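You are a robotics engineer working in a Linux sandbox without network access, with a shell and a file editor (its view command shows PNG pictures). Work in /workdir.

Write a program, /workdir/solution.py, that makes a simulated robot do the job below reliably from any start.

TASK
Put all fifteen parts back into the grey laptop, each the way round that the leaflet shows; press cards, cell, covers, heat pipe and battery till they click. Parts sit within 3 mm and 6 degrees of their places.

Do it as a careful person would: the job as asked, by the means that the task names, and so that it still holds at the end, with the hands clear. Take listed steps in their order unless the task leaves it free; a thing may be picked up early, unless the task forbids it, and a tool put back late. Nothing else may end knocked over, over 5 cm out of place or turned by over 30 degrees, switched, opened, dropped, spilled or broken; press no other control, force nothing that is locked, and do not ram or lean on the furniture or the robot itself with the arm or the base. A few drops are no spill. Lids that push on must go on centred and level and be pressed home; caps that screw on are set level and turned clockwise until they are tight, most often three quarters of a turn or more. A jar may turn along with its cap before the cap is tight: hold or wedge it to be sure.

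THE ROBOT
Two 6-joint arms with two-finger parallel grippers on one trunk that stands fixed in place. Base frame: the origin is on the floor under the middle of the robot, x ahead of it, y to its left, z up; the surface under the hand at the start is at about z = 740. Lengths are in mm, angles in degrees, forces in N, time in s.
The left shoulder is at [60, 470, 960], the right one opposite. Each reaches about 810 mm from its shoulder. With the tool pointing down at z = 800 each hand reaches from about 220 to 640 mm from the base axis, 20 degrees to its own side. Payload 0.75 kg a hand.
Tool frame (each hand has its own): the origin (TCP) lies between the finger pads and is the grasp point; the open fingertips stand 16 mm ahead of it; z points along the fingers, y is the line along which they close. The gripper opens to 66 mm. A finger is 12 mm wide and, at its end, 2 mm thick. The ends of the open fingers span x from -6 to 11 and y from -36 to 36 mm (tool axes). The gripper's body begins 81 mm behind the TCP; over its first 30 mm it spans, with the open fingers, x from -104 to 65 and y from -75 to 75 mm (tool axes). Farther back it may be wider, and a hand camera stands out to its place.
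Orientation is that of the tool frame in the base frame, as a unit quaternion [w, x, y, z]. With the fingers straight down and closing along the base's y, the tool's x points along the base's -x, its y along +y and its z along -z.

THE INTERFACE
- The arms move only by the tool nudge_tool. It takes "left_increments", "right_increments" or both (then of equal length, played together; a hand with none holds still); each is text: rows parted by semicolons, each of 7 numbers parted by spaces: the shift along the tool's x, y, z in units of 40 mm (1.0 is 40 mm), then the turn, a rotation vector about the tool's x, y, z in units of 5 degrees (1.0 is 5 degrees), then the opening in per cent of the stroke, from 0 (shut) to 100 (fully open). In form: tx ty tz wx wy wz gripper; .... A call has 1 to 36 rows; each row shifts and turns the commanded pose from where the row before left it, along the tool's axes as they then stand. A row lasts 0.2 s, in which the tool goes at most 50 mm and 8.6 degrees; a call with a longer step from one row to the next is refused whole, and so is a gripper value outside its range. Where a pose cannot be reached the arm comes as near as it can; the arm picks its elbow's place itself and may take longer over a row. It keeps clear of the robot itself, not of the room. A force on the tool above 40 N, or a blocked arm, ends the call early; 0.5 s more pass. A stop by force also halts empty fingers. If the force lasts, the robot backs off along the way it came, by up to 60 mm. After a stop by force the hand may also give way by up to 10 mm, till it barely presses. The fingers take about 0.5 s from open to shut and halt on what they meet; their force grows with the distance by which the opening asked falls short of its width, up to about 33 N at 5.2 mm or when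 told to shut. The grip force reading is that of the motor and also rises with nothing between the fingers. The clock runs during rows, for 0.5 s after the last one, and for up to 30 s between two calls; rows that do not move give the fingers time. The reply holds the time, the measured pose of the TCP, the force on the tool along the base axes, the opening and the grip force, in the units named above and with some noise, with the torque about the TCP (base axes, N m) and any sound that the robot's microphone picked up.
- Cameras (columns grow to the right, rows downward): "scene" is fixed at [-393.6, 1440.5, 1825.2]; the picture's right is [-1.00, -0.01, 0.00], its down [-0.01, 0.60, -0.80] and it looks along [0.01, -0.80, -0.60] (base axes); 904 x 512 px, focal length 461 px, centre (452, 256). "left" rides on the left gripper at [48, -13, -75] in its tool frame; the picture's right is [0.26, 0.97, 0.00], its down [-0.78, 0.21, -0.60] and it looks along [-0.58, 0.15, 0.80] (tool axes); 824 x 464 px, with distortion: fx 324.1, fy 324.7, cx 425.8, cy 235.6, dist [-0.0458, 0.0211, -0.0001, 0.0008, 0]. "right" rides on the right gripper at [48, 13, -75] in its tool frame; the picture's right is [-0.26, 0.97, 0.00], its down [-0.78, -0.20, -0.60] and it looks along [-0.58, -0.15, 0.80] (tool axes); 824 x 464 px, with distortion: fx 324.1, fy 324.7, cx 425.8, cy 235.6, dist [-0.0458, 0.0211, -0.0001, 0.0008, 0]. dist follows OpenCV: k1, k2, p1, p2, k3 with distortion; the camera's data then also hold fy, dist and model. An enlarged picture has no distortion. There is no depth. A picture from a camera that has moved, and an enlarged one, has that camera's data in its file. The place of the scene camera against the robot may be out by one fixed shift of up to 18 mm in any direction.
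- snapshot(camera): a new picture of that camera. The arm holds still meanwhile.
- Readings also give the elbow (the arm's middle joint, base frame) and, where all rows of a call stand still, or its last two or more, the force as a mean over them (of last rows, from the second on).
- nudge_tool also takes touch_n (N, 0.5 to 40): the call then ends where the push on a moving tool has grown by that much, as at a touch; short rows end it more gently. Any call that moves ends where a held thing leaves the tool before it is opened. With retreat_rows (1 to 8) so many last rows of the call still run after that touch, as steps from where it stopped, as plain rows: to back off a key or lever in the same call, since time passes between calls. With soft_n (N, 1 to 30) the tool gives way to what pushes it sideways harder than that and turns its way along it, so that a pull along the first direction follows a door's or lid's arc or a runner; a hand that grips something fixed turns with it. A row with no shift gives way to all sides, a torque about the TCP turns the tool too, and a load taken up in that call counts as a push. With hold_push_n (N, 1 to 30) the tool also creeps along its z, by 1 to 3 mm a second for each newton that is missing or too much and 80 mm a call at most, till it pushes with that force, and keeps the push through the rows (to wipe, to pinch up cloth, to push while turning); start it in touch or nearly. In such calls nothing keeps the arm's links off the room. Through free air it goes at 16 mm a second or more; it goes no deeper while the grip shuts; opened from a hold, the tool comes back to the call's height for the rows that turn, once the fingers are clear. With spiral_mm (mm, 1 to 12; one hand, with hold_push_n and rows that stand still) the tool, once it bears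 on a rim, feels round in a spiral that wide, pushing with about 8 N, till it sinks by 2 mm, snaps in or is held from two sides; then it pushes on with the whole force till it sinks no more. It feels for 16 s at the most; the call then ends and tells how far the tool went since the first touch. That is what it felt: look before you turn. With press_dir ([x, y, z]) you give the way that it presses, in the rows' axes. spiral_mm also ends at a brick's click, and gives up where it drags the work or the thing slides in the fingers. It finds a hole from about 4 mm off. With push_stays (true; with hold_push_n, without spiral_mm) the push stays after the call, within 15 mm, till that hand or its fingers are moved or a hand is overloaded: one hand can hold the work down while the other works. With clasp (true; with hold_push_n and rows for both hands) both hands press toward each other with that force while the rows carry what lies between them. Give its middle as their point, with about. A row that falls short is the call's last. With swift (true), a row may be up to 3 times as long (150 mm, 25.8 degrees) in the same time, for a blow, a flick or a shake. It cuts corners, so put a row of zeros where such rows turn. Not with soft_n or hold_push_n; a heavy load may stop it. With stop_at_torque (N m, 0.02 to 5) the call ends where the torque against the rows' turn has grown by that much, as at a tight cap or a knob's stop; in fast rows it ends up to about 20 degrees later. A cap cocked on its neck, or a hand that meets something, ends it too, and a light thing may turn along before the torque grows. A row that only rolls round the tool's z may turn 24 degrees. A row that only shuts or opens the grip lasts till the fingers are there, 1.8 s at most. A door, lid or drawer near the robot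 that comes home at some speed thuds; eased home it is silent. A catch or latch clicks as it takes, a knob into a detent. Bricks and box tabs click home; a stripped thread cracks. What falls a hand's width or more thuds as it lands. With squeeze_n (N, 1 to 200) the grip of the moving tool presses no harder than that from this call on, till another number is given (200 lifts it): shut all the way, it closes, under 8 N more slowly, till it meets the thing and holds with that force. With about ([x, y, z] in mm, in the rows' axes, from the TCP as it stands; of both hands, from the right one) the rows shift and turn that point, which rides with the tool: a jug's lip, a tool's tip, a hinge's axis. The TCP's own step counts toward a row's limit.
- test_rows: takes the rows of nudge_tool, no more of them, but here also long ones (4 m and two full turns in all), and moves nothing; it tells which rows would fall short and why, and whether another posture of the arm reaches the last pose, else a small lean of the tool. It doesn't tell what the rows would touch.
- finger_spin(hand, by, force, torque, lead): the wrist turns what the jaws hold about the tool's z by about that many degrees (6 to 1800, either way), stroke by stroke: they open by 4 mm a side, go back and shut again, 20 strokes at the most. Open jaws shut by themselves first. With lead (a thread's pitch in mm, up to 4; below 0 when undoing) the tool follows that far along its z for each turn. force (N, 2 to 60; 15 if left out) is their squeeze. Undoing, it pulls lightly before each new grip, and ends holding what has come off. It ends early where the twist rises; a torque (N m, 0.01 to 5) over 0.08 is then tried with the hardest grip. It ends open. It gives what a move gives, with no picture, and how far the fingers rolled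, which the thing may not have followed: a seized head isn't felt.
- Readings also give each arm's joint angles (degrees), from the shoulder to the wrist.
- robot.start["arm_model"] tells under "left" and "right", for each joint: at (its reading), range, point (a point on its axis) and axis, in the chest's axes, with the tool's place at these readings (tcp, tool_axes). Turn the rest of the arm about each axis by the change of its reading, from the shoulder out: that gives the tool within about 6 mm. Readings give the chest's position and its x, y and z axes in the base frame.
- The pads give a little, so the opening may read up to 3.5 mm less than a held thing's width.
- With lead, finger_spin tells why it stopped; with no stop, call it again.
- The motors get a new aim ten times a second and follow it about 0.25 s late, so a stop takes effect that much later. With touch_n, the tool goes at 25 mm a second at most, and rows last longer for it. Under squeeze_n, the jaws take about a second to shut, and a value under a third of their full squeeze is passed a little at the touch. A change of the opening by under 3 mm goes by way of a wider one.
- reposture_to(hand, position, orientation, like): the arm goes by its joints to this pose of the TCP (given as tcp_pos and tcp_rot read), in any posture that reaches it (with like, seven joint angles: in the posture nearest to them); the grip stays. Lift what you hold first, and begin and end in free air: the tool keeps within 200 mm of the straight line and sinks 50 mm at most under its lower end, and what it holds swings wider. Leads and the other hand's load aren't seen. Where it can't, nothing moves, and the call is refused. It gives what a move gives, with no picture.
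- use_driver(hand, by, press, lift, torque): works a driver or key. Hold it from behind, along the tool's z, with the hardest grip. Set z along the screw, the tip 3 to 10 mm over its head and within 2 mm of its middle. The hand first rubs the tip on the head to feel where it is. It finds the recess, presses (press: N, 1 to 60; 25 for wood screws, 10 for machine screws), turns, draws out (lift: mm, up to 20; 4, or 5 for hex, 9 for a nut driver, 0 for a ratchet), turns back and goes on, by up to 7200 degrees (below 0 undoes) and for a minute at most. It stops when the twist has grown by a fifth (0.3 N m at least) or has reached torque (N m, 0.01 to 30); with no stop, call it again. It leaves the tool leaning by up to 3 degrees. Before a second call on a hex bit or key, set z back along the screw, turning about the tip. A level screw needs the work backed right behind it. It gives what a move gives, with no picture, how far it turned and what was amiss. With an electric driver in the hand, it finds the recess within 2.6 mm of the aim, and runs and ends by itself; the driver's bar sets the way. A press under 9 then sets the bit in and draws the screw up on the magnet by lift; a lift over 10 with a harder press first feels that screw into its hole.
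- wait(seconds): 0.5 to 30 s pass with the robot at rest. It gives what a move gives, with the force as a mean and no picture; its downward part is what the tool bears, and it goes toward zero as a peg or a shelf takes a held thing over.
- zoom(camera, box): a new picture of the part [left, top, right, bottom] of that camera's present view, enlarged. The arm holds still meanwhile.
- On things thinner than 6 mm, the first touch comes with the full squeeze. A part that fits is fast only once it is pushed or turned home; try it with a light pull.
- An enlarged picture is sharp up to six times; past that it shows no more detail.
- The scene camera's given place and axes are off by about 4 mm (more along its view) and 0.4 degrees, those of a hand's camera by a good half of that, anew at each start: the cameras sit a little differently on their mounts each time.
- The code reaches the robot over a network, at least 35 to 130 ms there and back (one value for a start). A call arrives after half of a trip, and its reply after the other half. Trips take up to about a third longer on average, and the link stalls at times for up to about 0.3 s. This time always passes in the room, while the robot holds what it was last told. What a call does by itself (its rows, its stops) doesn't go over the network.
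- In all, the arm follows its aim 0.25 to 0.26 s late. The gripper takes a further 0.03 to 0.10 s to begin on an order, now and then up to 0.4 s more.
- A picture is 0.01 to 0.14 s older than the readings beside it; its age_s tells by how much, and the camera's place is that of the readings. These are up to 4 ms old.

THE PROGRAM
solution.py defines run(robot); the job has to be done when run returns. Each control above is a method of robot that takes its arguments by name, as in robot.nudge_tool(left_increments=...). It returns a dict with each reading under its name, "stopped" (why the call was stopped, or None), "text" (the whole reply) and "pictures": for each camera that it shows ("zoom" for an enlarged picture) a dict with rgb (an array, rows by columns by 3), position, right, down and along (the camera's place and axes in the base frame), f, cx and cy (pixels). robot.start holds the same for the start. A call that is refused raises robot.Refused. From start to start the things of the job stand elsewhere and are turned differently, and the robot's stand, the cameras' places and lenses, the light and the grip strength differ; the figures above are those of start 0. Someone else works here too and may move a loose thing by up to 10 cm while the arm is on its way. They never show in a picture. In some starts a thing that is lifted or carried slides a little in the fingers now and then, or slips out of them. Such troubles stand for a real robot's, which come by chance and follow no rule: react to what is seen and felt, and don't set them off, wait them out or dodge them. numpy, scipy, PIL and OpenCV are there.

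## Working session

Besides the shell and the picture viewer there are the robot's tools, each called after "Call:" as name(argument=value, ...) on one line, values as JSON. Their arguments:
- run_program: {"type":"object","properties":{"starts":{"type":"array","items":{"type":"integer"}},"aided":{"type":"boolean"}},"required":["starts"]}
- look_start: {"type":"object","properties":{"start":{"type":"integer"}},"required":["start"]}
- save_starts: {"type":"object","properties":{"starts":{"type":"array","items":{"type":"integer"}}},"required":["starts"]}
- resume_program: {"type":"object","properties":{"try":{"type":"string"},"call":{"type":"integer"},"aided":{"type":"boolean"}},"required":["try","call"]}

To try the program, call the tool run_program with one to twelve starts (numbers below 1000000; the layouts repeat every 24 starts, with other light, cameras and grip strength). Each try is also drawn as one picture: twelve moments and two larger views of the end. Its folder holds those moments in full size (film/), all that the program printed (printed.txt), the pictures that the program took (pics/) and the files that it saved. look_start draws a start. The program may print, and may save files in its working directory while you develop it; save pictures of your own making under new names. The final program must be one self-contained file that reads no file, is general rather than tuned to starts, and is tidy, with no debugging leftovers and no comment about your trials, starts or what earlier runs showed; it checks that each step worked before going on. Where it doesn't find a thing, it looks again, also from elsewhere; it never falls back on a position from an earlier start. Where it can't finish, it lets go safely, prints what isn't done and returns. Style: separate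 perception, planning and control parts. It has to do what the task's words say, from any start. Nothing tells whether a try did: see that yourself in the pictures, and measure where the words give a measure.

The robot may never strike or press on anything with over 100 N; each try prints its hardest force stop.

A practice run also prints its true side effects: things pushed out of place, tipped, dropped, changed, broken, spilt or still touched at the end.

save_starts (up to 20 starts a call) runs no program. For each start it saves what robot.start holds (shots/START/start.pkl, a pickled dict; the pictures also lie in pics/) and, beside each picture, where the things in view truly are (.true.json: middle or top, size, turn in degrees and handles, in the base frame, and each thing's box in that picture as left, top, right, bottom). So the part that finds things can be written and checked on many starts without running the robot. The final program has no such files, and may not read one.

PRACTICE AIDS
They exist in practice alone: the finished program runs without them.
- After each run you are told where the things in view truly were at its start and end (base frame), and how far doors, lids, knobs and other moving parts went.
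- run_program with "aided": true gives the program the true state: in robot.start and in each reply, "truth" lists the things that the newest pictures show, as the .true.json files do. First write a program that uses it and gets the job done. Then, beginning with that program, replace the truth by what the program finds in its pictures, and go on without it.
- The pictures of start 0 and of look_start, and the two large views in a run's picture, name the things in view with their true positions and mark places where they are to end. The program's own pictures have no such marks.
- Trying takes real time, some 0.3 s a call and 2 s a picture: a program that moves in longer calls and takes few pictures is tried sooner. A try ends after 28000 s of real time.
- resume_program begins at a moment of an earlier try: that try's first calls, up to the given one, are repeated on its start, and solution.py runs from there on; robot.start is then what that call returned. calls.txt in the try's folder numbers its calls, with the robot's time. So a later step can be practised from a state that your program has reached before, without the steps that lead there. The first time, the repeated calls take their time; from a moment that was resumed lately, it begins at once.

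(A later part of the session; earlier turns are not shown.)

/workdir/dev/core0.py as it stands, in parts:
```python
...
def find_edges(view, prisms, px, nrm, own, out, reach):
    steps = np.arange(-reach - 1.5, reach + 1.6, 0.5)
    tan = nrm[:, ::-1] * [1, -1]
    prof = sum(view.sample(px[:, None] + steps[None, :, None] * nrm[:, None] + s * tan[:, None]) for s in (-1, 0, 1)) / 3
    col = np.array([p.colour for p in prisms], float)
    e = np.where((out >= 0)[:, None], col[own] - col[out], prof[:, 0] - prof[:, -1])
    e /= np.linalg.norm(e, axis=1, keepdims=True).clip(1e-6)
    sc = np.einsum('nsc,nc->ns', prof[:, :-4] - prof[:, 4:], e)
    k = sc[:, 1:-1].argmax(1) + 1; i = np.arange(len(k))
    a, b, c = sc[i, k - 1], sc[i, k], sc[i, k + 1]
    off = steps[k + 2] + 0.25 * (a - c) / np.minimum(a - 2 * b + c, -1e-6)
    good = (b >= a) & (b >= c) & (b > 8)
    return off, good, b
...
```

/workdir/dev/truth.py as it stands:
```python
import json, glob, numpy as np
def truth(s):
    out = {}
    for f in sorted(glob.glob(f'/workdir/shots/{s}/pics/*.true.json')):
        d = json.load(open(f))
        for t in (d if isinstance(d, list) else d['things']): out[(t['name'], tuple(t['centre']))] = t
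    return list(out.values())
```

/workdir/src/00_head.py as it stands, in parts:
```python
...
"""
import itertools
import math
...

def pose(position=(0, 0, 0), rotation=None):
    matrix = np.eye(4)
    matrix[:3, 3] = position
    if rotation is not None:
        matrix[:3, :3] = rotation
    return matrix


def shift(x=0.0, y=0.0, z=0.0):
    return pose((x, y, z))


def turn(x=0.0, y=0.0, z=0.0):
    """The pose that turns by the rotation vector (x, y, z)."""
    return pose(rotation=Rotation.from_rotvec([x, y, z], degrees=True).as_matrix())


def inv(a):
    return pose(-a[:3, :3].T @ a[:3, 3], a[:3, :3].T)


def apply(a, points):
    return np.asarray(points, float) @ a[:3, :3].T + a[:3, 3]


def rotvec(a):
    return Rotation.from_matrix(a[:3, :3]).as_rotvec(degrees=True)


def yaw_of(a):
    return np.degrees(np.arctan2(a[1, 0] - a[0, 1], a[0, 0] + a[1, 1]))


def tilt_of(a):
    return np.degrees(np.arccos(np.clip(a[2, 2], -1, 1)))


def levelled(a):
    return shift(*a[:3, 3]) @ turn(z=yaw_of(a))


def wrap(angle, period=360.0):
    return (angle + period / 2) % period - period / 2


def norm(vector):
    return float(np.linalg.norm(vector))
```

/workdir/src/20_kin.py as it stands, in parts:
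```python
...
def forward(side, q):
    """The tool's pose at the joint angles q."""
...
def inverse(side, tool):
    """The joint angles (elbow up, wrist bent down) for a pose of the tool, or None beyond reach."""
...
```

View /tmp/v/a.png

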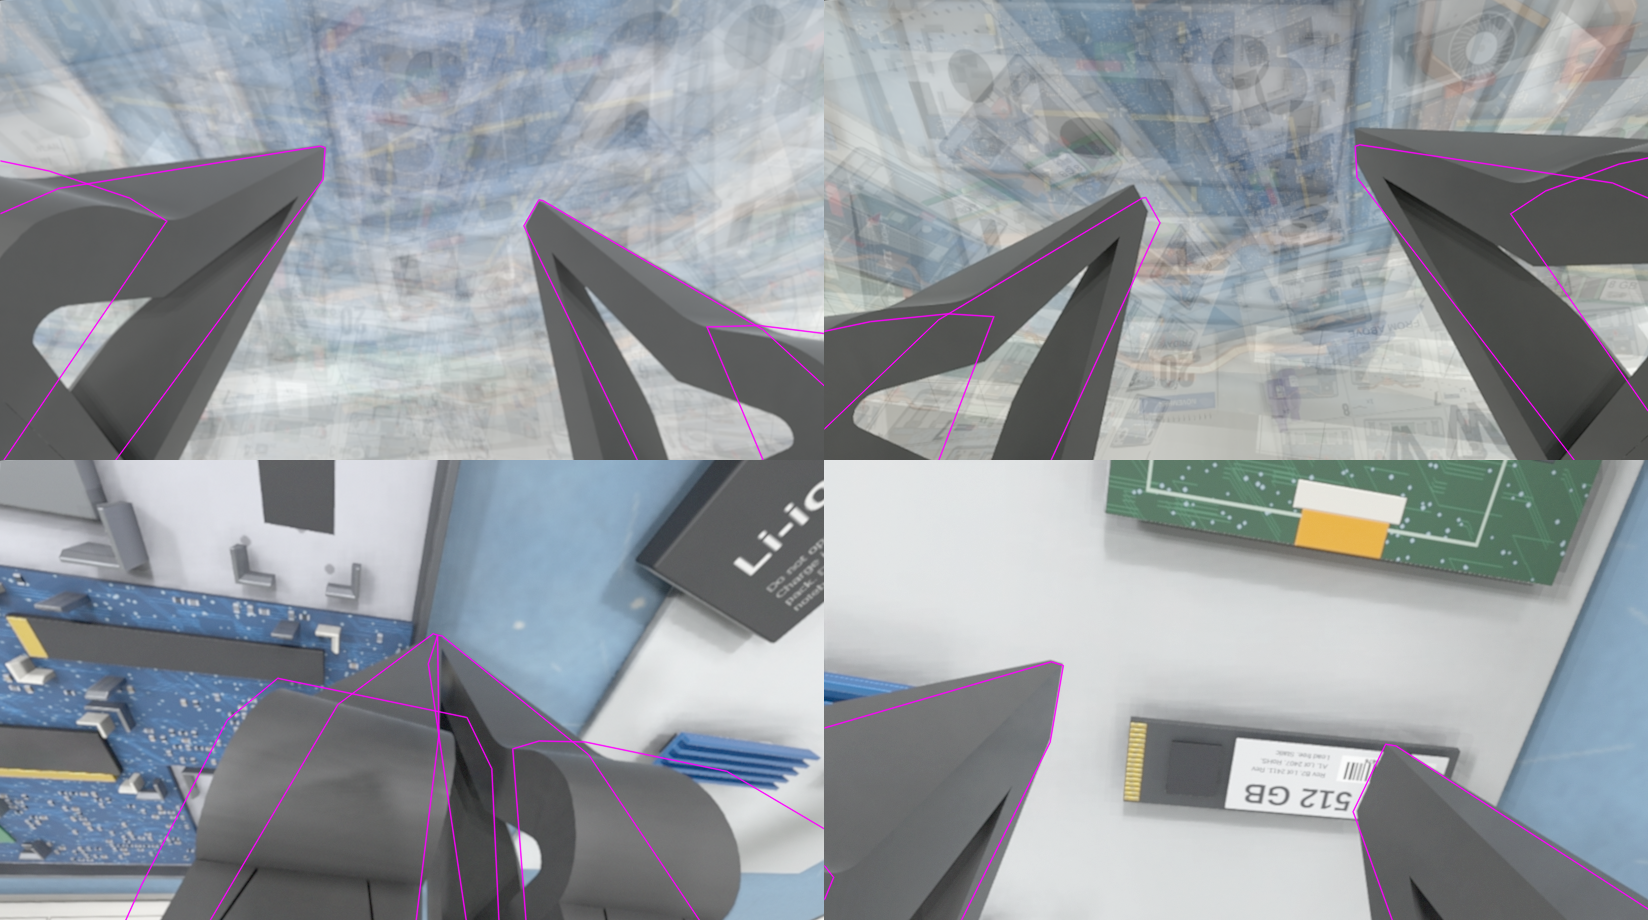

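```bash
cd /workdir; cat dev/fitguide.py | head -60; cat dev/guides.py | head -40; python -c "
import pickle; P=pickle.load(open('dev/lapfit.pkl','rb'))
import numpy as np
for k,v in P.items(): print(k,np.round(v,2))"; ls pics | head -30
```

```text
exec(open('src/00_head.py').read()); exec(open('dev/core0.py').read())
from scipy.optimize import least_squares
L = pickle.load(open('runs/008_start0/log.pkl', 'rb')); TT = pickle.load(open('dev/T008.pkl', 'rb'))
L6 = pickle.load(open('runs/006_start0/log.pkl', 'rb')); T6 = pickle.load(open('dev/T006.pkl', 'rb'))
VT = [(View(L[k]['pic']), T) for k, T in TT.items()] + [(View(L6[k]['pic']), T6[k]) for k in range(1, 28, 2)]
W, D = (200, 198, 190), (75, 78, 85)
G = dict(memL=([-39.3, 28.7, 35.6, 15.6, 5.5, 4], 0, W), memR=([39.3, 28.7, 35.6, 15.6, 5.5, 4], 0, W), drive=([-104.5, -15.8, 40.6, 11.6, 5.5, 4], 0, W), wifi=([46.4, -15.8, 15.6, 11.6, 5.5, 4], 0, W),
  port=([142.2, -9.6, 22.6, 15.6, 5.5, 4], 0, W), fanL=([-121, 65, 28, 28, 2, 14], -2.5, D), fanR=([121, 65, 28, 28, 2, 14], -2.5, D), spkL=([-137, -72, 13, 32, 3, 7], -2.5, D), spkR=([137, -72, 13, 32, 3, 7], -2.5, D),
  touch=([0, -70, 49, 28, 2, 7], -2.5, D), batt=([0, -70, 99, 29, 8, 10], -2.5, D), shield=([0, 28.7, 81, 21, 4.5, 7], 0, D), pipe=([0, 77, 23, 19, 5, 7], 0, D))
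def mk(p, low, col, t=2.0):
    u, v, a, b, h, l = p; o = []
    for sx in (-1, 1):
        for sy in (-1, 1):
            for (x0, x1, y0, y1) in ((a - l, a + t, b, b + t), (a, a + t, b - l, b + t)):
                o.append(block(*sorted((u + sx * x0, u + sx * x1)), *sorted((v + sy * y0, v + sy * y1)), low, h, col))
    return o
for name, (p, low, col) in G.items():
    bg = block(-300, 300, -300, 300, low, low, (45, 75, 135) if low == 0 else (200, 200, 210), False); p = np.array(p + [2.0], float)
    for reach in (4, 3, 2, 2):
        pr = mk(p[:6], low, col, p[6]) + [bg]; data = []
        for v, T in VT:
            if apply(T, [p[0], p[1], 0])[2] < 60: continue
            pts, px, nrm, own, out, meta = edge_samples(v, pr, T, 0.7)
            if len(px) == 0: continue
            off, good, b = find_edges(v, pr, px, nrm, own, out, reach); good &= out == 8
            data.append((v, T, px[good] + off[good, None] * nrm[good], nrm[good], own[good], meta[good]))
        def res(x):
            O = np.array([q.outline for q in mk(x[:6], low, col, x[6])]); o = []
            for v, T, tp, nrm, own, meta in data:
                s = meta[:, 0].astype(int); t = meta[:, 1:2]
                q = np.c_[O[own, s] * (1 - t) + O[own, (s + 1) % 4] * t, np.where(meta[:, 2], low, x[4])]
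                o.append(((v.project(T, q) - tp) * nrm).sum(1))
            return np.concatenate(o)
        s = least_squares(res, p, loss='cauchy', f_scale=0.6); p = s.x
    print(name, p, len(s.fun), np.median(abs(s.fun)).round(2))
exec(open('src/00_head.py').read()); exec(open('dev/core0.py').read())
L = pickle.load(open('runs/008_start0/log.pkl', 'rb')); TT = pickle.load(open('dev/T008.pkl', 'rb'))
L6 = pickle.load(open('runs/006_start0/log.pkl', 'rb')); T6 = pickle.load(open('dev/T006.pkl', 'rb'))
V = {k: (View(L[k]['pic']), T) for k, T in TT.items()}
V.update({100 + k: (View(L6[k]['pic']), T6[k]) for k in range(1, 28, 2)})
# per corner: crops from the sharpest views, with a post drawn at the part's corner, ticks every 2 mm of height
def crop(k, P, sx, sy, z0, half=13, n=260):
    v, T = V[k]; c = v.project(T, [P[0], P[1], z0 + 3]); d = apply(T, [P[0], P[1], z0])[2]; s = half * v.matrix[0, 0] / d
    if not (s * .5 < c[0] < v.size[0] - s * .5 and s * .5 < c[1] < v.size[1] - s * .5): return None
    A = np.array([[n / 2 / s, 0, n / 2 - c[0] * n / 2 / s], [0, n / 2 / s, n / 2 - c[1] * n / 2 / s]])
    im = cv2.warpAffine(v.image, A, (n, n), flags=cv2.INTER_CUBIC); im = (255 * (im.clip(0, 255) / 255) ** 0.7).astype('u1')
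    pr = lambda p: tuple(((v.project(T, p) @ A[:, :2].T + A[:, 2]) * 16).astype(int))
    for z, col in ((z0, (255, 0, 0)), (z0 + 4, (0, 255, 0))):
        cv2.line(im, pr([P[0], P[1], z]), pr([P[0] - sx * 9, P[1], z]), col, 1, cv2.LINE_AA, 4); cv2.line(im, pr([P[0], P[1], z]), pr([P[0], P[1] - sy * 9, z]), col, 1, cv2.LINE_AA, 4)
    return s, im
def row(name, u, v, a, b, z0, n=7):
    c = [x for sx in (-1, 1) for sy in (-1, 1) for k in V if (x := crop(k, (u + sx * a / 2, v + sy * b / 2), sx, sy, z0)) and (k < 100)]
    c = [x[1] for x in sorted(c, key=lambda x: -x[0])[:n]]; c += [np.zeros((260, 260, 3), 'u1')] * (n - len(c))
    cv2.putText(c[0], name, (3, 15), 0, 0.6, (255, 255, 0), 2); return np.hstack(c)
save('/tmp/m.png', np.vstack([row('mem', -39.3, 28.7, 70, 30, 2), row('drive', -104.5, -15.8, 80, 22, 2), row('fan', -121, 65, 54, 54, -2.4), row('spk', -137, -72, 24, 62, -2.4), row('batt', 0, -70, 196, 56, 3), row('pipe', 0, 77, 44, 38, 2)]))
floor [-166.   166.  -112.   114.    -2.6]
pcb [-167.87  168.14  -32.89   34.83    0.  ]
pcb2 [-86.79  86.86 316.39 111.45   0.  ]
fanL [-121.4    65.08   19.12   -2.41]
fanR [121.54  65.37  19.17  -2.59]
spkL [-145.42 -129.48  -92.77  -52.5    -2.25]
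spkR [129.83 145.89 -92.74 -52.29  -2.37]
touch [-48.22  48.51 -97.68 -43.25  -2.24]
restL [-96.46 -62.73 -92.44 -46.03   2.89]
restR [ 63.09  97.05 -92.26 -46.95   2.62]
red [-14.88  15.09 -39.9  -34.02   3.57]
memL [-72.48  -6.41  18.69  38.72   2.13]
memR [ 6.42 72.61 18.75 38.83  1.87]
goldL [-69.74  -8.87  38.7   43.65   0.3 ]
goldR [ 9.31 69.91 38.93 43.66  2.69]
cpu [-15.57  15.46  63.11  91.38  -0.83]
die [-8.1   8.17 71.78 82.87  1.42]
drive [-143.42  -66.75  -21.93   -8.45    1.87]
goldD [-71.32 -67.   -21.62 -10.18   2.24]
wifi [ 33.58  59.73 -21.69  -8.33   1.83]
goldW [ 55.13  59.45 -21.48 -10.08   2.07]
cell [-14.06 -15.72   8.19   1.93]
port [122.55 163.12 -19.75   0.66   1.34]
```

```bash
cd /workdir; cat > src/10_models.py <<'E'

# ---------------------------------------------------------------- models

BLACK, GREY, PALE, WHITE = (44, 44, 46), (120, 122, 125), (178, 178, 174), (215, 215, 218)
GOLD, ORANGE, RED, COPPER = (205, 165, 60), (225, 140, 35), (190, 50, 48), (190, 115, 68)
GREEN, DARK_GREEN, BLUE, NAVY = (35, 110, 60), (45, 85, 52), (25, 75, 150), (48, 78, 130)


@dataclass
class Prism:
    """An upright piece of one colour with a convex, anticlockwise outline."""
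    outline: np.ndarray
    low: float
    high: float
    colour: tuple
    traced: bool = True

    def corners(self):
        return np.vstack([np.c_[self.outline, np.full(len(self.outline), z)] for z in (self.high, self.low)])

    def moved(self, by):
        outline = apply(levelled(by), np.c_[self.outline, np.zeros(len(self.outline))])[:, :2]
        return Prism(outline, self.low + by[2, 3], self.high + by[2, 3], self.colour, self.traced)


def block(x0, x1, y0, y1, low, high, colour, traced=True):
    (x0, x1), (y0, y1) = sorted((x0, x1)), sorted((y0, y1))
    return Prism(np.array([[x0, y0], [x1, y0], [x1, y1], [x0, y1]], float), low, high, colour, traced)


def disc(x, y, radius, low, high, colour):
    angles = np.linspace(0, 2 * np.pi, int(8 + 2 * radius), endpoint=False)
    return Prism(np.c_[x + radius * np.cos(angles), y + radius * np.sin(angles)], low, high, colour)


def strip(line, width, low, high, colour):
    """The prisms of a band that follows a line of points."""
    line = np.array(line, float)
    steps = np.diff(line, axis=0)
    normals = steps[:, ::-1] * [-1, 1] / np.linalg.norm(steps, axis=1, keepdims=True)
    before, after = np.vstack([normals[:1], normals]), np.vstack([normals, normals[-1:]])
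    out = width / 2 * (before + after) / (1 + (before * after).sum(1, keepdims=True))
    return [Prism(np.array([line[k] - out[k], line[k + 1] - out[k + 1], line[k + 1] + out[k + 1], line[k] + out[k]]),
                  low, high, colour) for k in range(len(steps))]


@dataclass(eq=False)
class Model:
    """A thing's shape in its own frame: x to the right and y away as it lies in the laptop, z up from its foot."""
    name: str
    size: tuple
    prisms: list
    period: float = 360.0

    def corners(self):
        return np.vstack([prism.corners() for prism in self.prisms])

    @property
    def radius(self):
        return math.hypot(*self.size[:2]) / 2


TOUCHPAD = Model('touchpad', (96, 54, 4), [
    block(-48, 48, -27, 27, 0, 2.4, DARK_GREEN), block(-11, 11, 15, 20, 2.4, 4, WHITE),
    block(-9, 9, 20, 27, 2.4, 2.8, ORANGE), block(-38.5, -30.5, -4, 4, 2.4, 3.4, BLACK)])
SPEAKER = Model('speaker', (24, 62, 10), [
    block(-12, 12, -31, 31, 0, 9.6, BLACK), block(-8, 8, -17.3, 17.3, 9.6, 9.8, GREY),
    *[disc(0, y, 4.3, 9.6, 10, (60, 100, 190)) for y in (-25.5, 25.5)]], period=180.0)
FAN = Model('fan', (54, 54, 9), [
    Prism(np.array([[-20, -27], [20, -27], [25, -25], [27, -20], [27, 27], [-27, 27], [-27, -20], [-25, -25]], float),
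          0, 8.8, BLACK),
    block(-25.5, 25.5, 21.5, 27, 8.8, 9, ORANGE), disc(0, -2, 9, 8.9, 9, (170, 182, 190))])
MEMORY = Model('memory module', (70, 30, 4), [
    block(-35, 35, -15, 15, 0, 2.4, GREEN), block(-34.5, 34.5, 11, 15, 2.4, 2.5, GOLD),
    block(-31, -21, -11, 7, 2.4, 3.8, BLACK), block(-18, -8, -11, 7, 2.4, 3.8, BLACK),
    block(-3.5, 33, -11, 7, 3.7, 3.8, WHITE)])
PORT_BOARD = Model('port board', (44, 30, 8), [
    block(-22, 22, -15, 15, 0, 2.4, RED), block(-16, -7, -4.5, 4.5, 2.4, 3.6, BLACK),
    block(8, 22, 1, 14, 2.4, 8, (150, 150, 148)), block(8, 22, -14, -1, 2.4, 8, (150, 150, 148))])
WIRELESS = Model('wireless card', (30, 22, 4), [
    block(-15, 15, -11, 11, 0, 2.4, (190, 186, 172)), block(-12, 9, -9.3, 9.3, 2.4, 4, WHITE),
    block(11.5, 15, -10.5, 10.5, 2.4, 2.5, GOLD)])
CELL = Model('clock cell', (20, 20, 3.2), [disc(0, 0, 10, 0, 3.2, (140, 141, 142))], period=0.0)
DRIVE = Model('drive card', (80, 22, 4), [
    block(-40, 40, -11, 11, 0, 2.4, BLACK), block(-37.5, 15, -10, 10, 3.7, 3.8, WHITE),
    block(36, 40, -10.5, 10.5, 2.4, 2.5, GOLD)])
SHIELD = Model('shield', (160, 40, 8), [
    block(-80, 80, -20, 20, 0, 8, PALE),
    *[disc(6.4 * k, y, 1, 8, 8.01, BLACK) for k in range(-11, 12) for y in (-10, 0, 10)]], period=180.0)
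SPREADER = Model('heat spreader', (66, 22, 5), [
    block(-33, 33, -11, 11, 0, 1.8, (10, 35, 80)),
    *[block(-33, 33, y - 1, y + 1, 1.8, 5, BLUE) for y in (-10, -5, 0, 5, 10)]], period=180.0)
PIPE_LINE = [(30.5, 0), (40.5, 3), (67, 23.5), (78, 26.5), (146, 26.5)]
HEAT_PIPE = Model('heat pipe', (293, 52, 10), [
    block(-22, 22, -18, 18, 0, 3, COPPER),
    *strip([(-x, y) for x, y in PIPE_LINE[::-1]] + PIPE_LINE, 10, 5, 9, COPPER)])
BATTERY = Model('battery', (196, 56, 9), [
    block(-98, 98, -28, 28, 0, 8.8, BLACK), block(-15, 15, 19, 28, 8.8, 9, RED),
    block(35, 88, -21, 9.5, 8.8, 8.9, PALE)])

FLOOR, PAD = -2.4, 2.0
LAPTOP = Model('laptop', (340, 241, 20), [
    block(-165, 165, -112, 112, FLOOR, FLOOR, (190, 190, 200), traced=False),
    block(-167, 167, -32.7, 34.8, FLOOR, 0, NAVY), block(-86.4, 86.4, 30, 109.5, FLOOR, 0, NAVY),
    block(-48, 48, -97, -43, FLOOR, FLOOR + 0.1, (62, 62, 64)), block(-15, 15, -39.6, -33.8, FLOOR, 3.6, RED),
    block(-15, 15, 64, 90, 0, 0.6, (55, 135, 85)), block(-8, 8, 71.5, 82.5, 0.6, 1.4, (160, 162, 168)),
    block(-142.5, -66.5, -21.8, -9.8, 0, PAD, BLACK), block(-71, -66.7, -21.6, -10, PAD, PAD + 0.1, GOLD),
    block(33.4, 59.4, -21.8, -9.8, 0, PAD, BLACK), block(55, 59.2, -21.6, -10, PAD, PAD + 0.1, GOLD),
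    disc(-14, -15.7, 8, 0, PAD, BLACK), block(122.2, 162.2, -19.6, 0.4, 0, PAD, BLACK),
    *[prism for s in (-1, 1) for prism in (
        disc(s * 120.9, 65.2, 19, FLOOR, FLOOR + 0.1, BLACK),
        block(s * 129, s * 145, -92, -52, FLOOR, FLOOR + 0.1, BLACK),
        block(s * 62.6, s * 96.3, -92, -47, FLOOR, 2.8, GREY),
        block(s * 6.3, s * 72.3, 18.6, 38.6, 0, PAD, BLACK),
        block(s * 9, s * 69.5, 38.6, 43.5, PAD, PAD + 0.1, GOLD))]])

# One finger as two convex pieces, in the tool's frame with the gripper shut.
FINGER_BLADE = np.array([[5.6, 0, 15.7], [5.6, 1.4, 15.9], [-5, 0, 16.3], [-5, 1.4, 16.3], [17.3, 4.9, -40],
                         [18, 19, -38], [-20, 8, -75], [-20, 24, -75], [17, 24, -75], [17, 8, -75]])
FINGER_ROOT = np.array([[x, y, z] for y in (6, 22.5) for x, z in
                        ((17.3, -40), (23, -44), (29, -50), (31.5, -58), (29, -66), (24, -76), (5, -76))])


def finger_pieces(gap, pieces=(FINGER_BLADE, FINGER_ROOT)):
    return [(piece + [0, gap / 2, 0]) * [1, side, 1] for piece in pieces for side in (-1, 1)]
E
cat > src/30_vision.py <<'E'

# ---------------------------------------------------------------- perception: pictures and edges

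def camera_pose(picture):
    axes = np.array([picture['right'], picture['down'], picture['along']]).T
    return pose(picture['position'], Rotation.from_matrix(axes).as_matrix())


def lens_matrix(picture):
    f = picture['f']
    return np.array([[f, 0, picture['cx'] - 0.5], [0, picture.get('fy', f), picture['cy'] - 0.5], [0, 0, 1]])


def project(lens, camera_thing, points):
    rays = apply(camera_thing, points) @ lens.T
    return rays[..., :2] / np.maximum(rays[..., 2:], 2.0)


def sample(image, pixels, mode=cv2.INTER_LINEAR, beyond=0):
    return cv2.remap(image, np.ascontiguousarray(pixels, np.float32), None, mode, borderValue=beyond)


def paint(image, pixels, value):
    cv2.fillConvexPoly(image, cv2.convexHull((np.clip(pixels, -8000, 8000) * 16).astype(np.int32)), value, shift=4)


class View:
    """An undistorted picture from a hand's camera, with the state of the arm that took it."""

    def __init__(self, picture, arm, joints, gap):
        self.image, self.lens = np.asarray(picture['rgb'], np.float32), lens_matrix(picture)
        self.arm, self.joints, self.gap = arm, joints, gap
        self.locate()

    def locate(self):
        """Work out the camera's pose and what the fingers hide from the arm's present calibration."""
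        self.tool = forward(self.arm.side, self.joints + self.arm.offsets)
        self.camera = self.tool @ self.arm.mount
        hidden = np.zeros(self.image.shape[:2], np.uint8)
        for piece in finger_pieces(self.gap):
            paint(hidden, project(self.lens, inv(self.arm.mount), piece), 1)
        self.hidden = cv2.dilate(hidden, np.ones((7, 7)))

    def pixels(self, world_thing, points):
        return project(self.lens, inv(self.camera) @ world_thing, points)

    def labels(self, prisms, world_thing, covers=()):
        """Per pixel, the number of the prism seen there: -1 for none, -2 where something is in the way."""
        labels = np.full(self.hidden.shape, -1, np.int16)
        for k in np.argsort([prism.high for prism in prisms], kind='stable'):
            paint(labels, self.pixels(world_thing, prisms[k].corners()), int(k))
        for model, world_cover in covers:
            for prism in model.prisms:
                paint(labels, self.pixels(world_cover, prism.corners()), -2)
        labels[self.hidden > 0] = -2
        return labels


@dataclass
class Edges:
    """Points on the edges that a thing should show in a picture."""
    points: np.ndarray
    pixels: np.ndarray
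    normals: np.ndarray
    contrasts: np.ndarray   # expected colour step from outside to inside; zero where it is unknown
    lengths: np.ndarray


def expected_edges(view, prisms, world_thing, covers=()):
    labels = view.labels(prisms, world_thing, covers)
    eye = (inv(world_thing) @ view.camera)[:3, 3]
    spacing = 3 * eye[2] / view.lens[0, 0]
    colours = np.array([prism.colour for prism in prisms], float)
    rows = []
    for k, prism in enumerate(prisms):
        if not prism.traced:
            continue
        sides = np.roll(prism.outline, -1, 0) - prism.outline
        lengths = np.linalg.norm(sides, axis=1)
        counts = np.maximum(1, lengths // spacing).astype(int)
        side = np.repeat(np.arange(len(sides)), counts)
        share = (np.arange(len(side)) - (np.cumsum(counts) - counts)[side] + 0.5) / counts[side]
        start, along = prism.outline[side], sides[side] / lengths[side, None]
        flank = ((eye[:2] - start) * along[:, ::-1] * [1, -1]).sum(1) > 0
        height = np.where(flank & (colours[k].mean() < 135), prism.low, prism.high)
        rows.append(np.c_[start + share[:, None] * sides[side], height, along, np.zeros(len(side)),
                          np.full(len(side), k), (lengths / counts)[side], flank & (height > prism.low + 0.5)])
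    rows = np.vstack(rows)
    points, owner, rim = rows[:, :3], rows[:, 6].astype(int), rows[:, 8] > 0
    pixels = view.pixels(world_thing, points)
    along = view.pixels(world_thing, points + 0.1 * rows[:, 3:6]) - pixels
    normals = along[:, ::-1] * [-1, 1] / np.linalg.norm(along, axis=1, keepdims=True).clip(1e-9)
    inner, outer, far = sample(labels, pixels[:, None] + np.array([-1.5, 2, 5])[:, None] * normals[:, None],
                               cv2.INTER_NEAREST, -2).T
    beside = np.where((rim & (outer == owner))[:, None], 0.6 * colours[owner], colours[outer])
    contrasts = np.where((outer >= 0)[:, None], colours[owner] - beside, 0)
    shown = (inner == owner) & (outer != -2) & (far != -2) & ((outer == -1) | (np.abs(contrasts).max(1) > 12))
    return Edges(points[shown], pixels[shown], normals[shown], contrasts[shown], rows[shown, 7])


def measure_edges(image, edges, reach):
    """How many pixels farther out each edge truly lies, and whether one was found within reach."""
    steps = np.arange(-reach - 1.5, reach + 1.6, 0.5)
    line = edges.pixels[:, None] + steps[None, :, None] * edges.normals[:, None]
    aside = (edges.normals[:, ::-1] * [1, -1])[:, None]
    profile = sum(sample(image, line + s * aside) for s in (-1, 0, 1)) / 3
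    slopes = profile[:, :-4] - profile[:, 4:]
    sizes = np.linalg.norm(edges.contrasts, axis=1, keepdims=True)
    strength = np.where(sizes > 0, np.einsum('nsc,nc->ns', slopes, edges.contrasts / sizes.clip(1e-6)),
                        np.linalg.norm(slopes, axis=2))
    before, middle, after = strength[:, :-2], strength[:, 1:-1], strength[:, 2:]
    peaks = middle * ((middle >= before) & (middle >= after)) * (1 - 0.5 * (steps[3:-3] / reach) ** 2)
    row, best = np.arange(len(peaks)), peaks.argmax(1)
    a, b, c = before[row, best], middle[row, best], after[row, best]
    return steps[best + 3] + 0.25 * (a - c) / np.minimum(a - 2 * b + c, -1e-6), peaks[row, best] > 7


def align(lens, camera_thing, edges, targets, tolerance, camera_guess, spread):
    """The pose that puts the edge points on their target pixels, held to the guess by its spread (mm, degrees)."""
    for _ in range(4):
        rays = apply(camera_thing, edges.points)
        pixels = project(lens, camera_thing, edges.points)
        misses = ((targets - pixels) * edges.normals).sum(1)
        slant = (edges.normals * (lens[:2, 2] - pixels)).sum(1)
        pull = np.c_[edges.normals * lens[0, 0], slant] / rays[:, 2:] @ camera_thing[:3, :3]
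        jacobian = np.c_[pull, np.radians(np.cross(edges.points, pull))]
        noise = np.maximum(0.12 * lens[0, 0] / rays[:, 2], tolerance / 3)
        weights = edges.lengths / 8 / noise ** 2 / (1 + (misses / tolerance) ** 2) ** 2
        back = inv(camera_thing) @ camera_guess
        step = np.linalg.solve(jacobian.T @ (jacobian * weights[:, None]) + np.diag(1 / spread ** 2),
                               jacobian.T @ (weights * misses) + np.r_[back[:3, 3], rotvec(back)] / spread ** 2)
        camera_thing = camera_thing @ shift(*step[:3]) @ turn(*step[3:])
    return camera_thing


@dataclass
class Sighting:
    pose: np.ndarray
    support: float = 0.0    # the share of the expected edges that the picture shows
    length: float = 0.0     # the length of the expected edges


def fit(view, prisms, guess, spread, reach, covers=()):
    """Refine a thing's pose by its edges, which lie within reach (mm) of where the guess puts them."""
    world_thing, spread = guess, np.array(spread, float)
    scale = view.lens[0, 0] / (inv(guess) @ view.camera)[2, 3]
    finest = max(1.5, 0.6 * scale)
    reaches = np.geomspace(max(reach * scale, finest), finest, 5)
    for pixels in np.round(2 * np.r_[reaches, finest]) / 2:
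        edges = expected_edges(view, prisms, world_thing, covers)
        if len(edges.points) < 12:
            return Sighting(guess)
        offsets, found = measure_edges(view.image, edges, pixels)
        targets = edges.pixels + np.where(found, offsets, 1e3)[:, None] * edges.normals
        world_thing = view.camera @ align(view.lens, inv(view.camera) @ world_thing, edges, targets, pixels / 2,
                                          inv(view.camera) @ guess, spread)
    shown = found & (np.abs(offsets) < 0.7 * finest)
    return Sighting(world_thing, edges.lengths[shown].sum() / edges.lengths.sum(), edges.lengths.sum())


def colour_error(view, prisms, world_thing):
    """How far the colours seen on a thing are from its model's, whatever the exposure (0 is a match)."""
    labels = view.labels(prisms, world_thing)
    ratios, weights = [], []
    for colour in {prism.colour for prism in prisms}:
        seen = view.image[np.isin(labels, [k for k, prism in enumerate(prisms) if prism.colour == colour])]
        if len(seen) > 5:
            ratios.append(np.log((np.median(seen, axis=0) + 25) / (np.array(colour) + 25)))
            weights.append(len(seen) ** 0.5)
    if not ratios:
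        return 1.0
    gain = np.clip(np.average(np.mean(ratios, axis=1), weights=weights), -0.35, 0.35)
    return float(np.sqrt(np.average(((np.array(ratios) - gain) ** 2).mean(1), weights=weights)))


# ---------------------------------------------------------------- perception: search

def edge_directions(image, blur, floor):
    """Per pixel, the edge's direction at twice its angle, as a complex number no longer than 1."""
    logs = np.log(image + 25)
    slopes = cv2.Sobel(logs, cv2.CV_32F, 1, 0, scale=1 / 8) + 1j * cv2.Sobel(logs, cv2.CV_32F, 0, 1, scale=1 / 8)
    doubled = (slopes ** 2).sum(2)
    sums = cv2.GaussianBlur(np.dstack([doubled.real, doubled.imag, (np.abs(slopes) ** 2).sum(2)]), (0, 0), blur)
    return (sums[..., 0] + 1j * sums[..., 1]) / (sums[..., 2] + floor ** 2)


@functools.cache
def outline_of(model):
    """Points on a model's edges as seen from above, with their doubled directions, both as complex numbers."""
    cell = max(0.4, model.radius / 150)
    half = int(model.radius * 1.1 / cell) + 5
    image = np.full((2 * half + 1, 2 * half + 1, 3), 0 if model.prisms[0].colour[0] > 100 else 255, np.float32)
    for prism in sorted(model.prisms, key=lambda prism: prism.high):
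        if np.ptp(prism.outline, axis=0).max() > 3:
            paint(image, prism.outline / cell + half, prism.colour)
    directions = edge_directions(image, 0.7, 0.03)
    rows, columns = np.nonzero(np.abs(directions) > 0.7)
    return ((columns - half) + 1j * (rows - half)) * cell, directions[rows, columns] / len(rows)


def candidates(view, model, plane, extent, swing, count):
    """Likely poses of a model that lies on a plane, within extent of its origin and swing of its turn."""
    cell = float(np.clip(model.radius / 40, 0.9, 3.0))
    halves = [int((size + model.radius) / cell) + 3 for size in extent]
    fine = 2 if cell < 2 else 3
    xs, ys = [(np.arange(2 * half * fine) - (fine - 1) / 2) * cell / fine - half * cell for half in halves]
    top = max(prism.high for prism in model.prisms) - 1
    pixels = view.pixels(plane, np.dstack([*np.meshgrid(xs, ys), np.full((len(ys), len(xs)), top)]))
    shown = cv2.erode(sample(1 - view.hidden, pixels, cv2.INTER_NEAREST), np.ones((2 * fine + 1, 2 * fine + 1)))
    field = (edge_directions(sample(view.image, pixels), 0.8 * fine, 0.035 / fine) * shown)[::fine, ::fine]
    shape = [scipy.fft.next_fast_len(n) for n in field.shape]
    spectrum = scipy.fft.fft2(field.astype(np.complex64), shape)
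    points, directions = outline_of(model)
    step, margin = min(6.0, np.degrees(2.5 * cell / model.radius)), int(model.radius / cell)
    swing = min(swing, model.period / 2)
    peaks = []
    for angle in np.linspace(-swing, swing, 1 + 2 * math.ceil(swing / step)):
        spin = np.exp(1j * np.radians(angle))
        template, turned = np.zeros(shape, np.complex64), points * spin / cell
        np.add.at(template, (np.round(turned.imag).astype(int), np.round(turned.real).astype(int)), directions * spin ** 2)
        scores = scipy.fft.ifft2(spectrum * scipy.fft.fft2(template).conj()).real
        scores = scores[margin:field.shape[0] - margin, margin:field.shape[1] - margin]
        for _ in range(3):
            row, column = np.unravel_index(scores.argmax(), scores.shape)
            peaks.append((scores[row, column], xs[(column + margin) * fine], ys[(row + margin) * fine], angle))
            scores[max(row - 8, 0):row + 9, max(column - 8, 0):column + 9] = -1
    chosen = []
    for score, x, y, angle in sorted(peaks, reverse=True):
        if len(chosen) < count and score > 0.2 and not any(
                math.hypot(x - a, y - b) < 6 * cell and abs(wrap(angle - c, model.period or 1)) < 20 for a, b, c in chosen):
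            chosen.append((x, y, angle))
    return [plane @ shift(x, y) @ turn(z=angle) for x, y, angle in chosen]
E
python - <<'E'
s=open('/workdir/src/00_head.py').read()
s=s.replace('import itertools','import functools\nimport itertools').replace('import numpy as np\n','import numpy as np\nimport scipy.fft\nfrom scipy.optimize import least_squares\n')
open('/workdir/src/00_head.py','w').write(s)
E
cat > dev/lib.py <<'E'
import glob, pickle, sys, json, time
for _f in sorted(glob.glob('/workdir/src/*.py')): exec(compile(open(_f).read(), _f, 'exec'))
np.set_printoptions(suppress=True, precision=2, linewidth=220)
exec(open('/workdir/dev/truth.py').read())
def save(f, im): cv2.imwrite(f, np.ascontiguousarray(np.clip(im, 0, 255).astype('u1')[..., ::-1]))
def _m(p, R): return pose(p, Rotation.from_matrix(np.array(R).T).as_matrix())
CAM = {'left': _m([47.6, -13, -75], [[0.257, 0.966, 0], [-0.775, 0.206, -0.598], [-0.578, 0.153, 0.802]]), 'right': _m([47.6, 12.6, -74.8], [[-0.257, 0.966, 0], [-0.775, -0.206, -0.598], [-0.578, -0.153, 0.802]])}
class FakeArm:
    def __init__(s, side, offsets=None, mount=None): s.side = side; s.offsets = np.zeros(6) if offsets is None else np.array(offsets); s.mount = CAM[side] if mount is None else mount
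def draw(view, items, scale=1, gain=1):
    "items: (prisms, pose[, covers])"
    im = cv2.resize(np.clip(view.image * gain, 0, 255).astype('u1'), None, fx=scale, fy=scale, interpolation=cv2.INTER_CUBIC)
    for it in items:
        e = expected_edges(view, *it)
        if len(e.points) == 0: continue
        off, found = measure_edges(view.image, e, 2.0)
        for p, f in zip((e.pixels + 0.5) * scale - 0.5, found): cv2.circle(im, tuple((p * 16).astype(int)), 12, (0, 255, 0) if f else (255, 0, 255), -1, cv2.LINE_AA, 4)
    return im
def montage(f, ims, cols, scale=1):
    ims = [cv2.resize(np.clip(i, 0, 255).astype('u1'), None, fx=scale, fy=scale, interpolation=cv2.INTER_AREA) for i in ims]
    h = max(i.shape[0] for i in ims); w = max(i.shape[1] for i in ims)
    M = np.zeros(((len(ims) + cols - 1) // cols * h, cols * w, 3), np.uint8)
    for k, im in enumerate(ims): M[k // cols * h:k // cols * h + im.shape[0], k % cols * w:k % cols * w + im.shape[1]] = im
    save(f, M)
def text(im, s, y=16): cv2.putText(im, s, (3, y), 0, 0.55, (255, 255, 0), 2); return im
E
cat > /tmp/p.py <<'E'
exec(open('dev/lib.py').read())
L6 = pickle.load(open('runs/006_start0/log.pkl','rb')); L8 = pickle.load(open('runs/008_start0/log.pkl','rb'))
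def mk(l, arms):
    a=arms[l['hand']]; return View(l['pic'], a, inverse(a.side, camera_pose(l['pic'])@inv(CAM[a.side])), 66)
raw={h:FakeArm(h) for h in CAM}
ims=[]
for k in (1,5,9,19,23,25):
    v=mk(L6[k],raw); t=time.time()
    C=candidates(v,LAPTOP,shift(520,50,750)@turn(z=-90),(200,200),25,3); t1=time.time()
    S=[fit(v,LAPTOP.prisms,c,(20,20,20,5,5,5),10) for c in C]
    print(k,round(t1-t,2),round(time.time()-t1,2),[(s.pose[:3,3].round(0),round(yaw_of(s.pose)),round(tilt_of(s.pose),1),round(s.support,2),round(s.length)) for s in S])
    ims.append(draw(v,[(LAPTOP.prisms,max(S,key=lambda s:s.support).pose)]))
montage('/tmp/v/a.png',ims,2)
cal={'left':FakeArm('left',[0.55,-0.2,-0.02,-2.71,1.78,-3.87],shift(-1.1,-1.5,2.7)@CAM['left']),'right':FakeArm('right',[-0.52,-0.44,-0.02,0.93,1.59,2.14],shift(-4,3,0)@CAM['right'])}
ims=[]
for k,m in ((0,TOUCHPAD),(1,DRIVE),(2,SPREADER),(3,CELL),(3,WIRELESS),(4,SPEAKER),(5,BATTERY),(25,MEMORY),(26,PORT_BOARD),(26,FAN),(27,SHIELD),(31,HEAT_PIPE)):
    v=mk(L8[k],cal); t=time.time(); c=apply(v.camera,np.linalg.solve(v.lens,[412,230,1])*200)
    C=candidates(v,m,shift(c[0],c[1],748),(120,120),180,6); t1=time.time()
    S=[fit(v,m.prisms,c,(5,5,5,3,3,5),3) for c in C]
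    print(m.name,round(t1-t,2),round(time.time()-t1,2),[(s.pose[:3,3].round(0),round(yaw_of(s.pose)),round(s.support,2),round(colour_error(v,m.prisms,s.pose),2)) for s in S[:4]])
    ims.append(draw(v,[(m.prisms,max(S,key=lambda s:s.support-colour_error(v,m.prisms,s.pose)).pose)]))
montage('/tmp/v/b.png',ims,3,0.8)
E
python /tmp/p.py
```

```text
1 0.85 0.1 [(array([447.,  11., 760.]), -85, np.float64(4.5), np.float64(0.83), 1329)]
5 0.24 0.11 [(array([435.,  12., 752.]), -86, np.float64(4.5), np.float64(0.86), 1525)]
9 0.25 0.0 []Traceback (most recent call last):
  File "/tmp/p.py", line 12, in <module>
    ims.append(draw(v,[(LAPTOP.prisms,max(S,key=lambda s:s.support).pose)]))
                                      ~~~^^^^^^^^^^^^^^^^^^^^^^^^^^
ValueError: max() iterable argument is empty
```

```bash
cd /workdir; sed -i 's/score > 0.2 and/score > 0.1 and/' src/30_vision.py; sed -i 's/^    ims.append(draw(v,\[(LAPTOP/    if S: ims.append(draw(v,[(LAPTOP/; s/^    ims.append(draw(v,\[(m.pr/    if S: ims.append(draw(v,[(m.pr/' /tmp/p.py; python /tmp/p.py | sed 's/np.float64//g; s/array//g'
```

```text
1 0.7 0.38 [(([447.,  11., 760.]), -85, (4.5), (0.83), 1329), (([441.,  90., 762.]), -87, (1.9), (0.25), 1462), (([593.,  34., 756.]), -85, (5.8), (0.29), 896)]
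5 0.25 0.3 [(([435.,  12., 752.]), -86, (4.5), (0.86), 1525), (([585., -14., 745.]), -86, (10.3), (0.38), 1232), (([578.,  61., 742.]), -84, (11.2), (0.35), 1129)]
9 0.23 0.49 [(([464.,  13., 766.]), -84, (3.0), (0.8), 1415), (([612.,  49., 754.]), -82, (5.9), (0.37), 1560), (([486.,   5., 757.]), -75, (3.0), (0.29), 1574)]
19 0.24 0.3 [(([444.,  32., 750.]), -87, (1.6), (0.83), 1550), (([449., -46., 751.]), -87, (1.8), (0.37), 1877), (([593.,   2., 759.]), -87, (5.7), (0.41), 992)]
23 0.38 0.44 [(([445.,  25., 743.]), -88, (3.0), (0.82), 1901), (([601.,  -8., 749.]), -90, (7.9), (0.25), 1655), (([597., -55., 745.]), -87, (2.1), (0.37), 2033)]
25 0.23 0.54 [(([445.,  28., 748.]), -88, (3.0), (0.91), 1830), (([447., -38., 749.]), -87, (4.4), (0.38), 1892), (([450., -71., 745.]), -86, (6.5), (0.33), 2023)]
touchpad 0.29 0.24 [(([380., 435., 751.]), -91, (0.87), 0.06), (([386., 441., 743.]), 89, (0.73), 0.43), (([385., 449., 746.]), -91, (0.58), 0.36), (([374., 436., 750.]), 91, (0.4), 0.41)]
drive card 0.33 0.2 [(([460., 436., 748.]), -89, (0.9), 0.08), (([460., 440., 746.]), 91, (0.68), 0.63), (([459., 461., 743.]), 91, (0.7), 0.56), (([460., 433., 745.]), 91, (0.59), 0.75)]
heat spreader 0.28 0.31 [(([458., 324., 753.]), 87, (0.99), 0.07), (([464., 324., 750.]), 91, (0.29), 0.24), (([452., 324., 749.]), -85, (0.26), 0.25), (([473., 323., 755.]), 87, (0.49), 0.39)]
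clock cell 0.07 0.05 [(([526., 364., 750.]), 0, (0.79), 0.01), (([537., 363., 745.]), 0, (0.57), 0.01), (([526., 300., 746.]), 0, (0.56), 0.1)]
wireless card 0.23 0.16 [(([529., 299., 741.]), 11, (0.34), 0.2), (([525., 302., 755.]), 89, (0.93), 0.2), (([526., 300., 744.]), -173, (0.39), 0.22), (([525., 299., 754.]), -91, (0.91), 0.16)]
speaker 0.26 0.2 [(([295., 397., 743.]), 63, (0.93), 0.04), (([306., 390., 741.]), 63, (0.53), 0.29), (([282., 402., 741.]), 63, (0.61), 0.25), (([297., 404., 745.]), 81, (0.25), 0.13)]
battery 0.19 0.21 [(([303., 292., 749.]), 165, (0.74), 0.06), (([309., 291., 752.]), -16, (0.58), 0.51), (([350., 339., 751.]), 170, (0.17), 0.68), (([288., 292., 746.]), -13, (0.25), 0.51)]
memory module 0.49 0.22 [(([ 375., -346.,  755.]), -90, (0.92), 0.16), (([ 371., -241.,  756.]), -86, (0.92), 0.17), (([ 367., -242.,  756.]), 95, (0.56), 0.93), (([ 371., -346.,  755.]), 91, (0.55), 0.92)]
port board 0.32 0.18 [(([ 530., -287.,  756.]), -85, (0.93), 0.1), (([ 530., -288.,  757.]), 95, (0.57), 0.49), (([ 527., -195.,  747.]), -93, (0.33), 0.41), (([ 528., -224.,  747.]), -24, (0.37), 0.59)]
fan 0.42 0.2 [(([ 534., -214.,  747.]), -113, (0.87), 0.07), (([ 529., -211.,  744.]), 66, (0.58), 0.31), (([ 542., -287.,  737.]), -84, (0.47), 0.72), (([ 533., -215.,  749.]), 156, (0.61), 0.4)]
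shield 0.15 0.73 [(([ 264., -263.,  748.]), 80, (0.99), 0.21), (([ 256., -313.,  748.]), 80, (0.6), 0.28), (([ 260., -288.,  748.]), 80, (0.77), 0.25), (([ 305., -291.,  747.]), 88, (0.06), 0.4)]
heat pipe 0.22 0.24 [(([257.,  -2., 754.]), -85, (0.63), 0.04), (([243., -45., 753.]), 91, (0.07), 0.45), (([237., -11., 750.]), -72, (0.16), 0.43), (([270., -78., 748.]), 83, (0.17), 0.29)]
```

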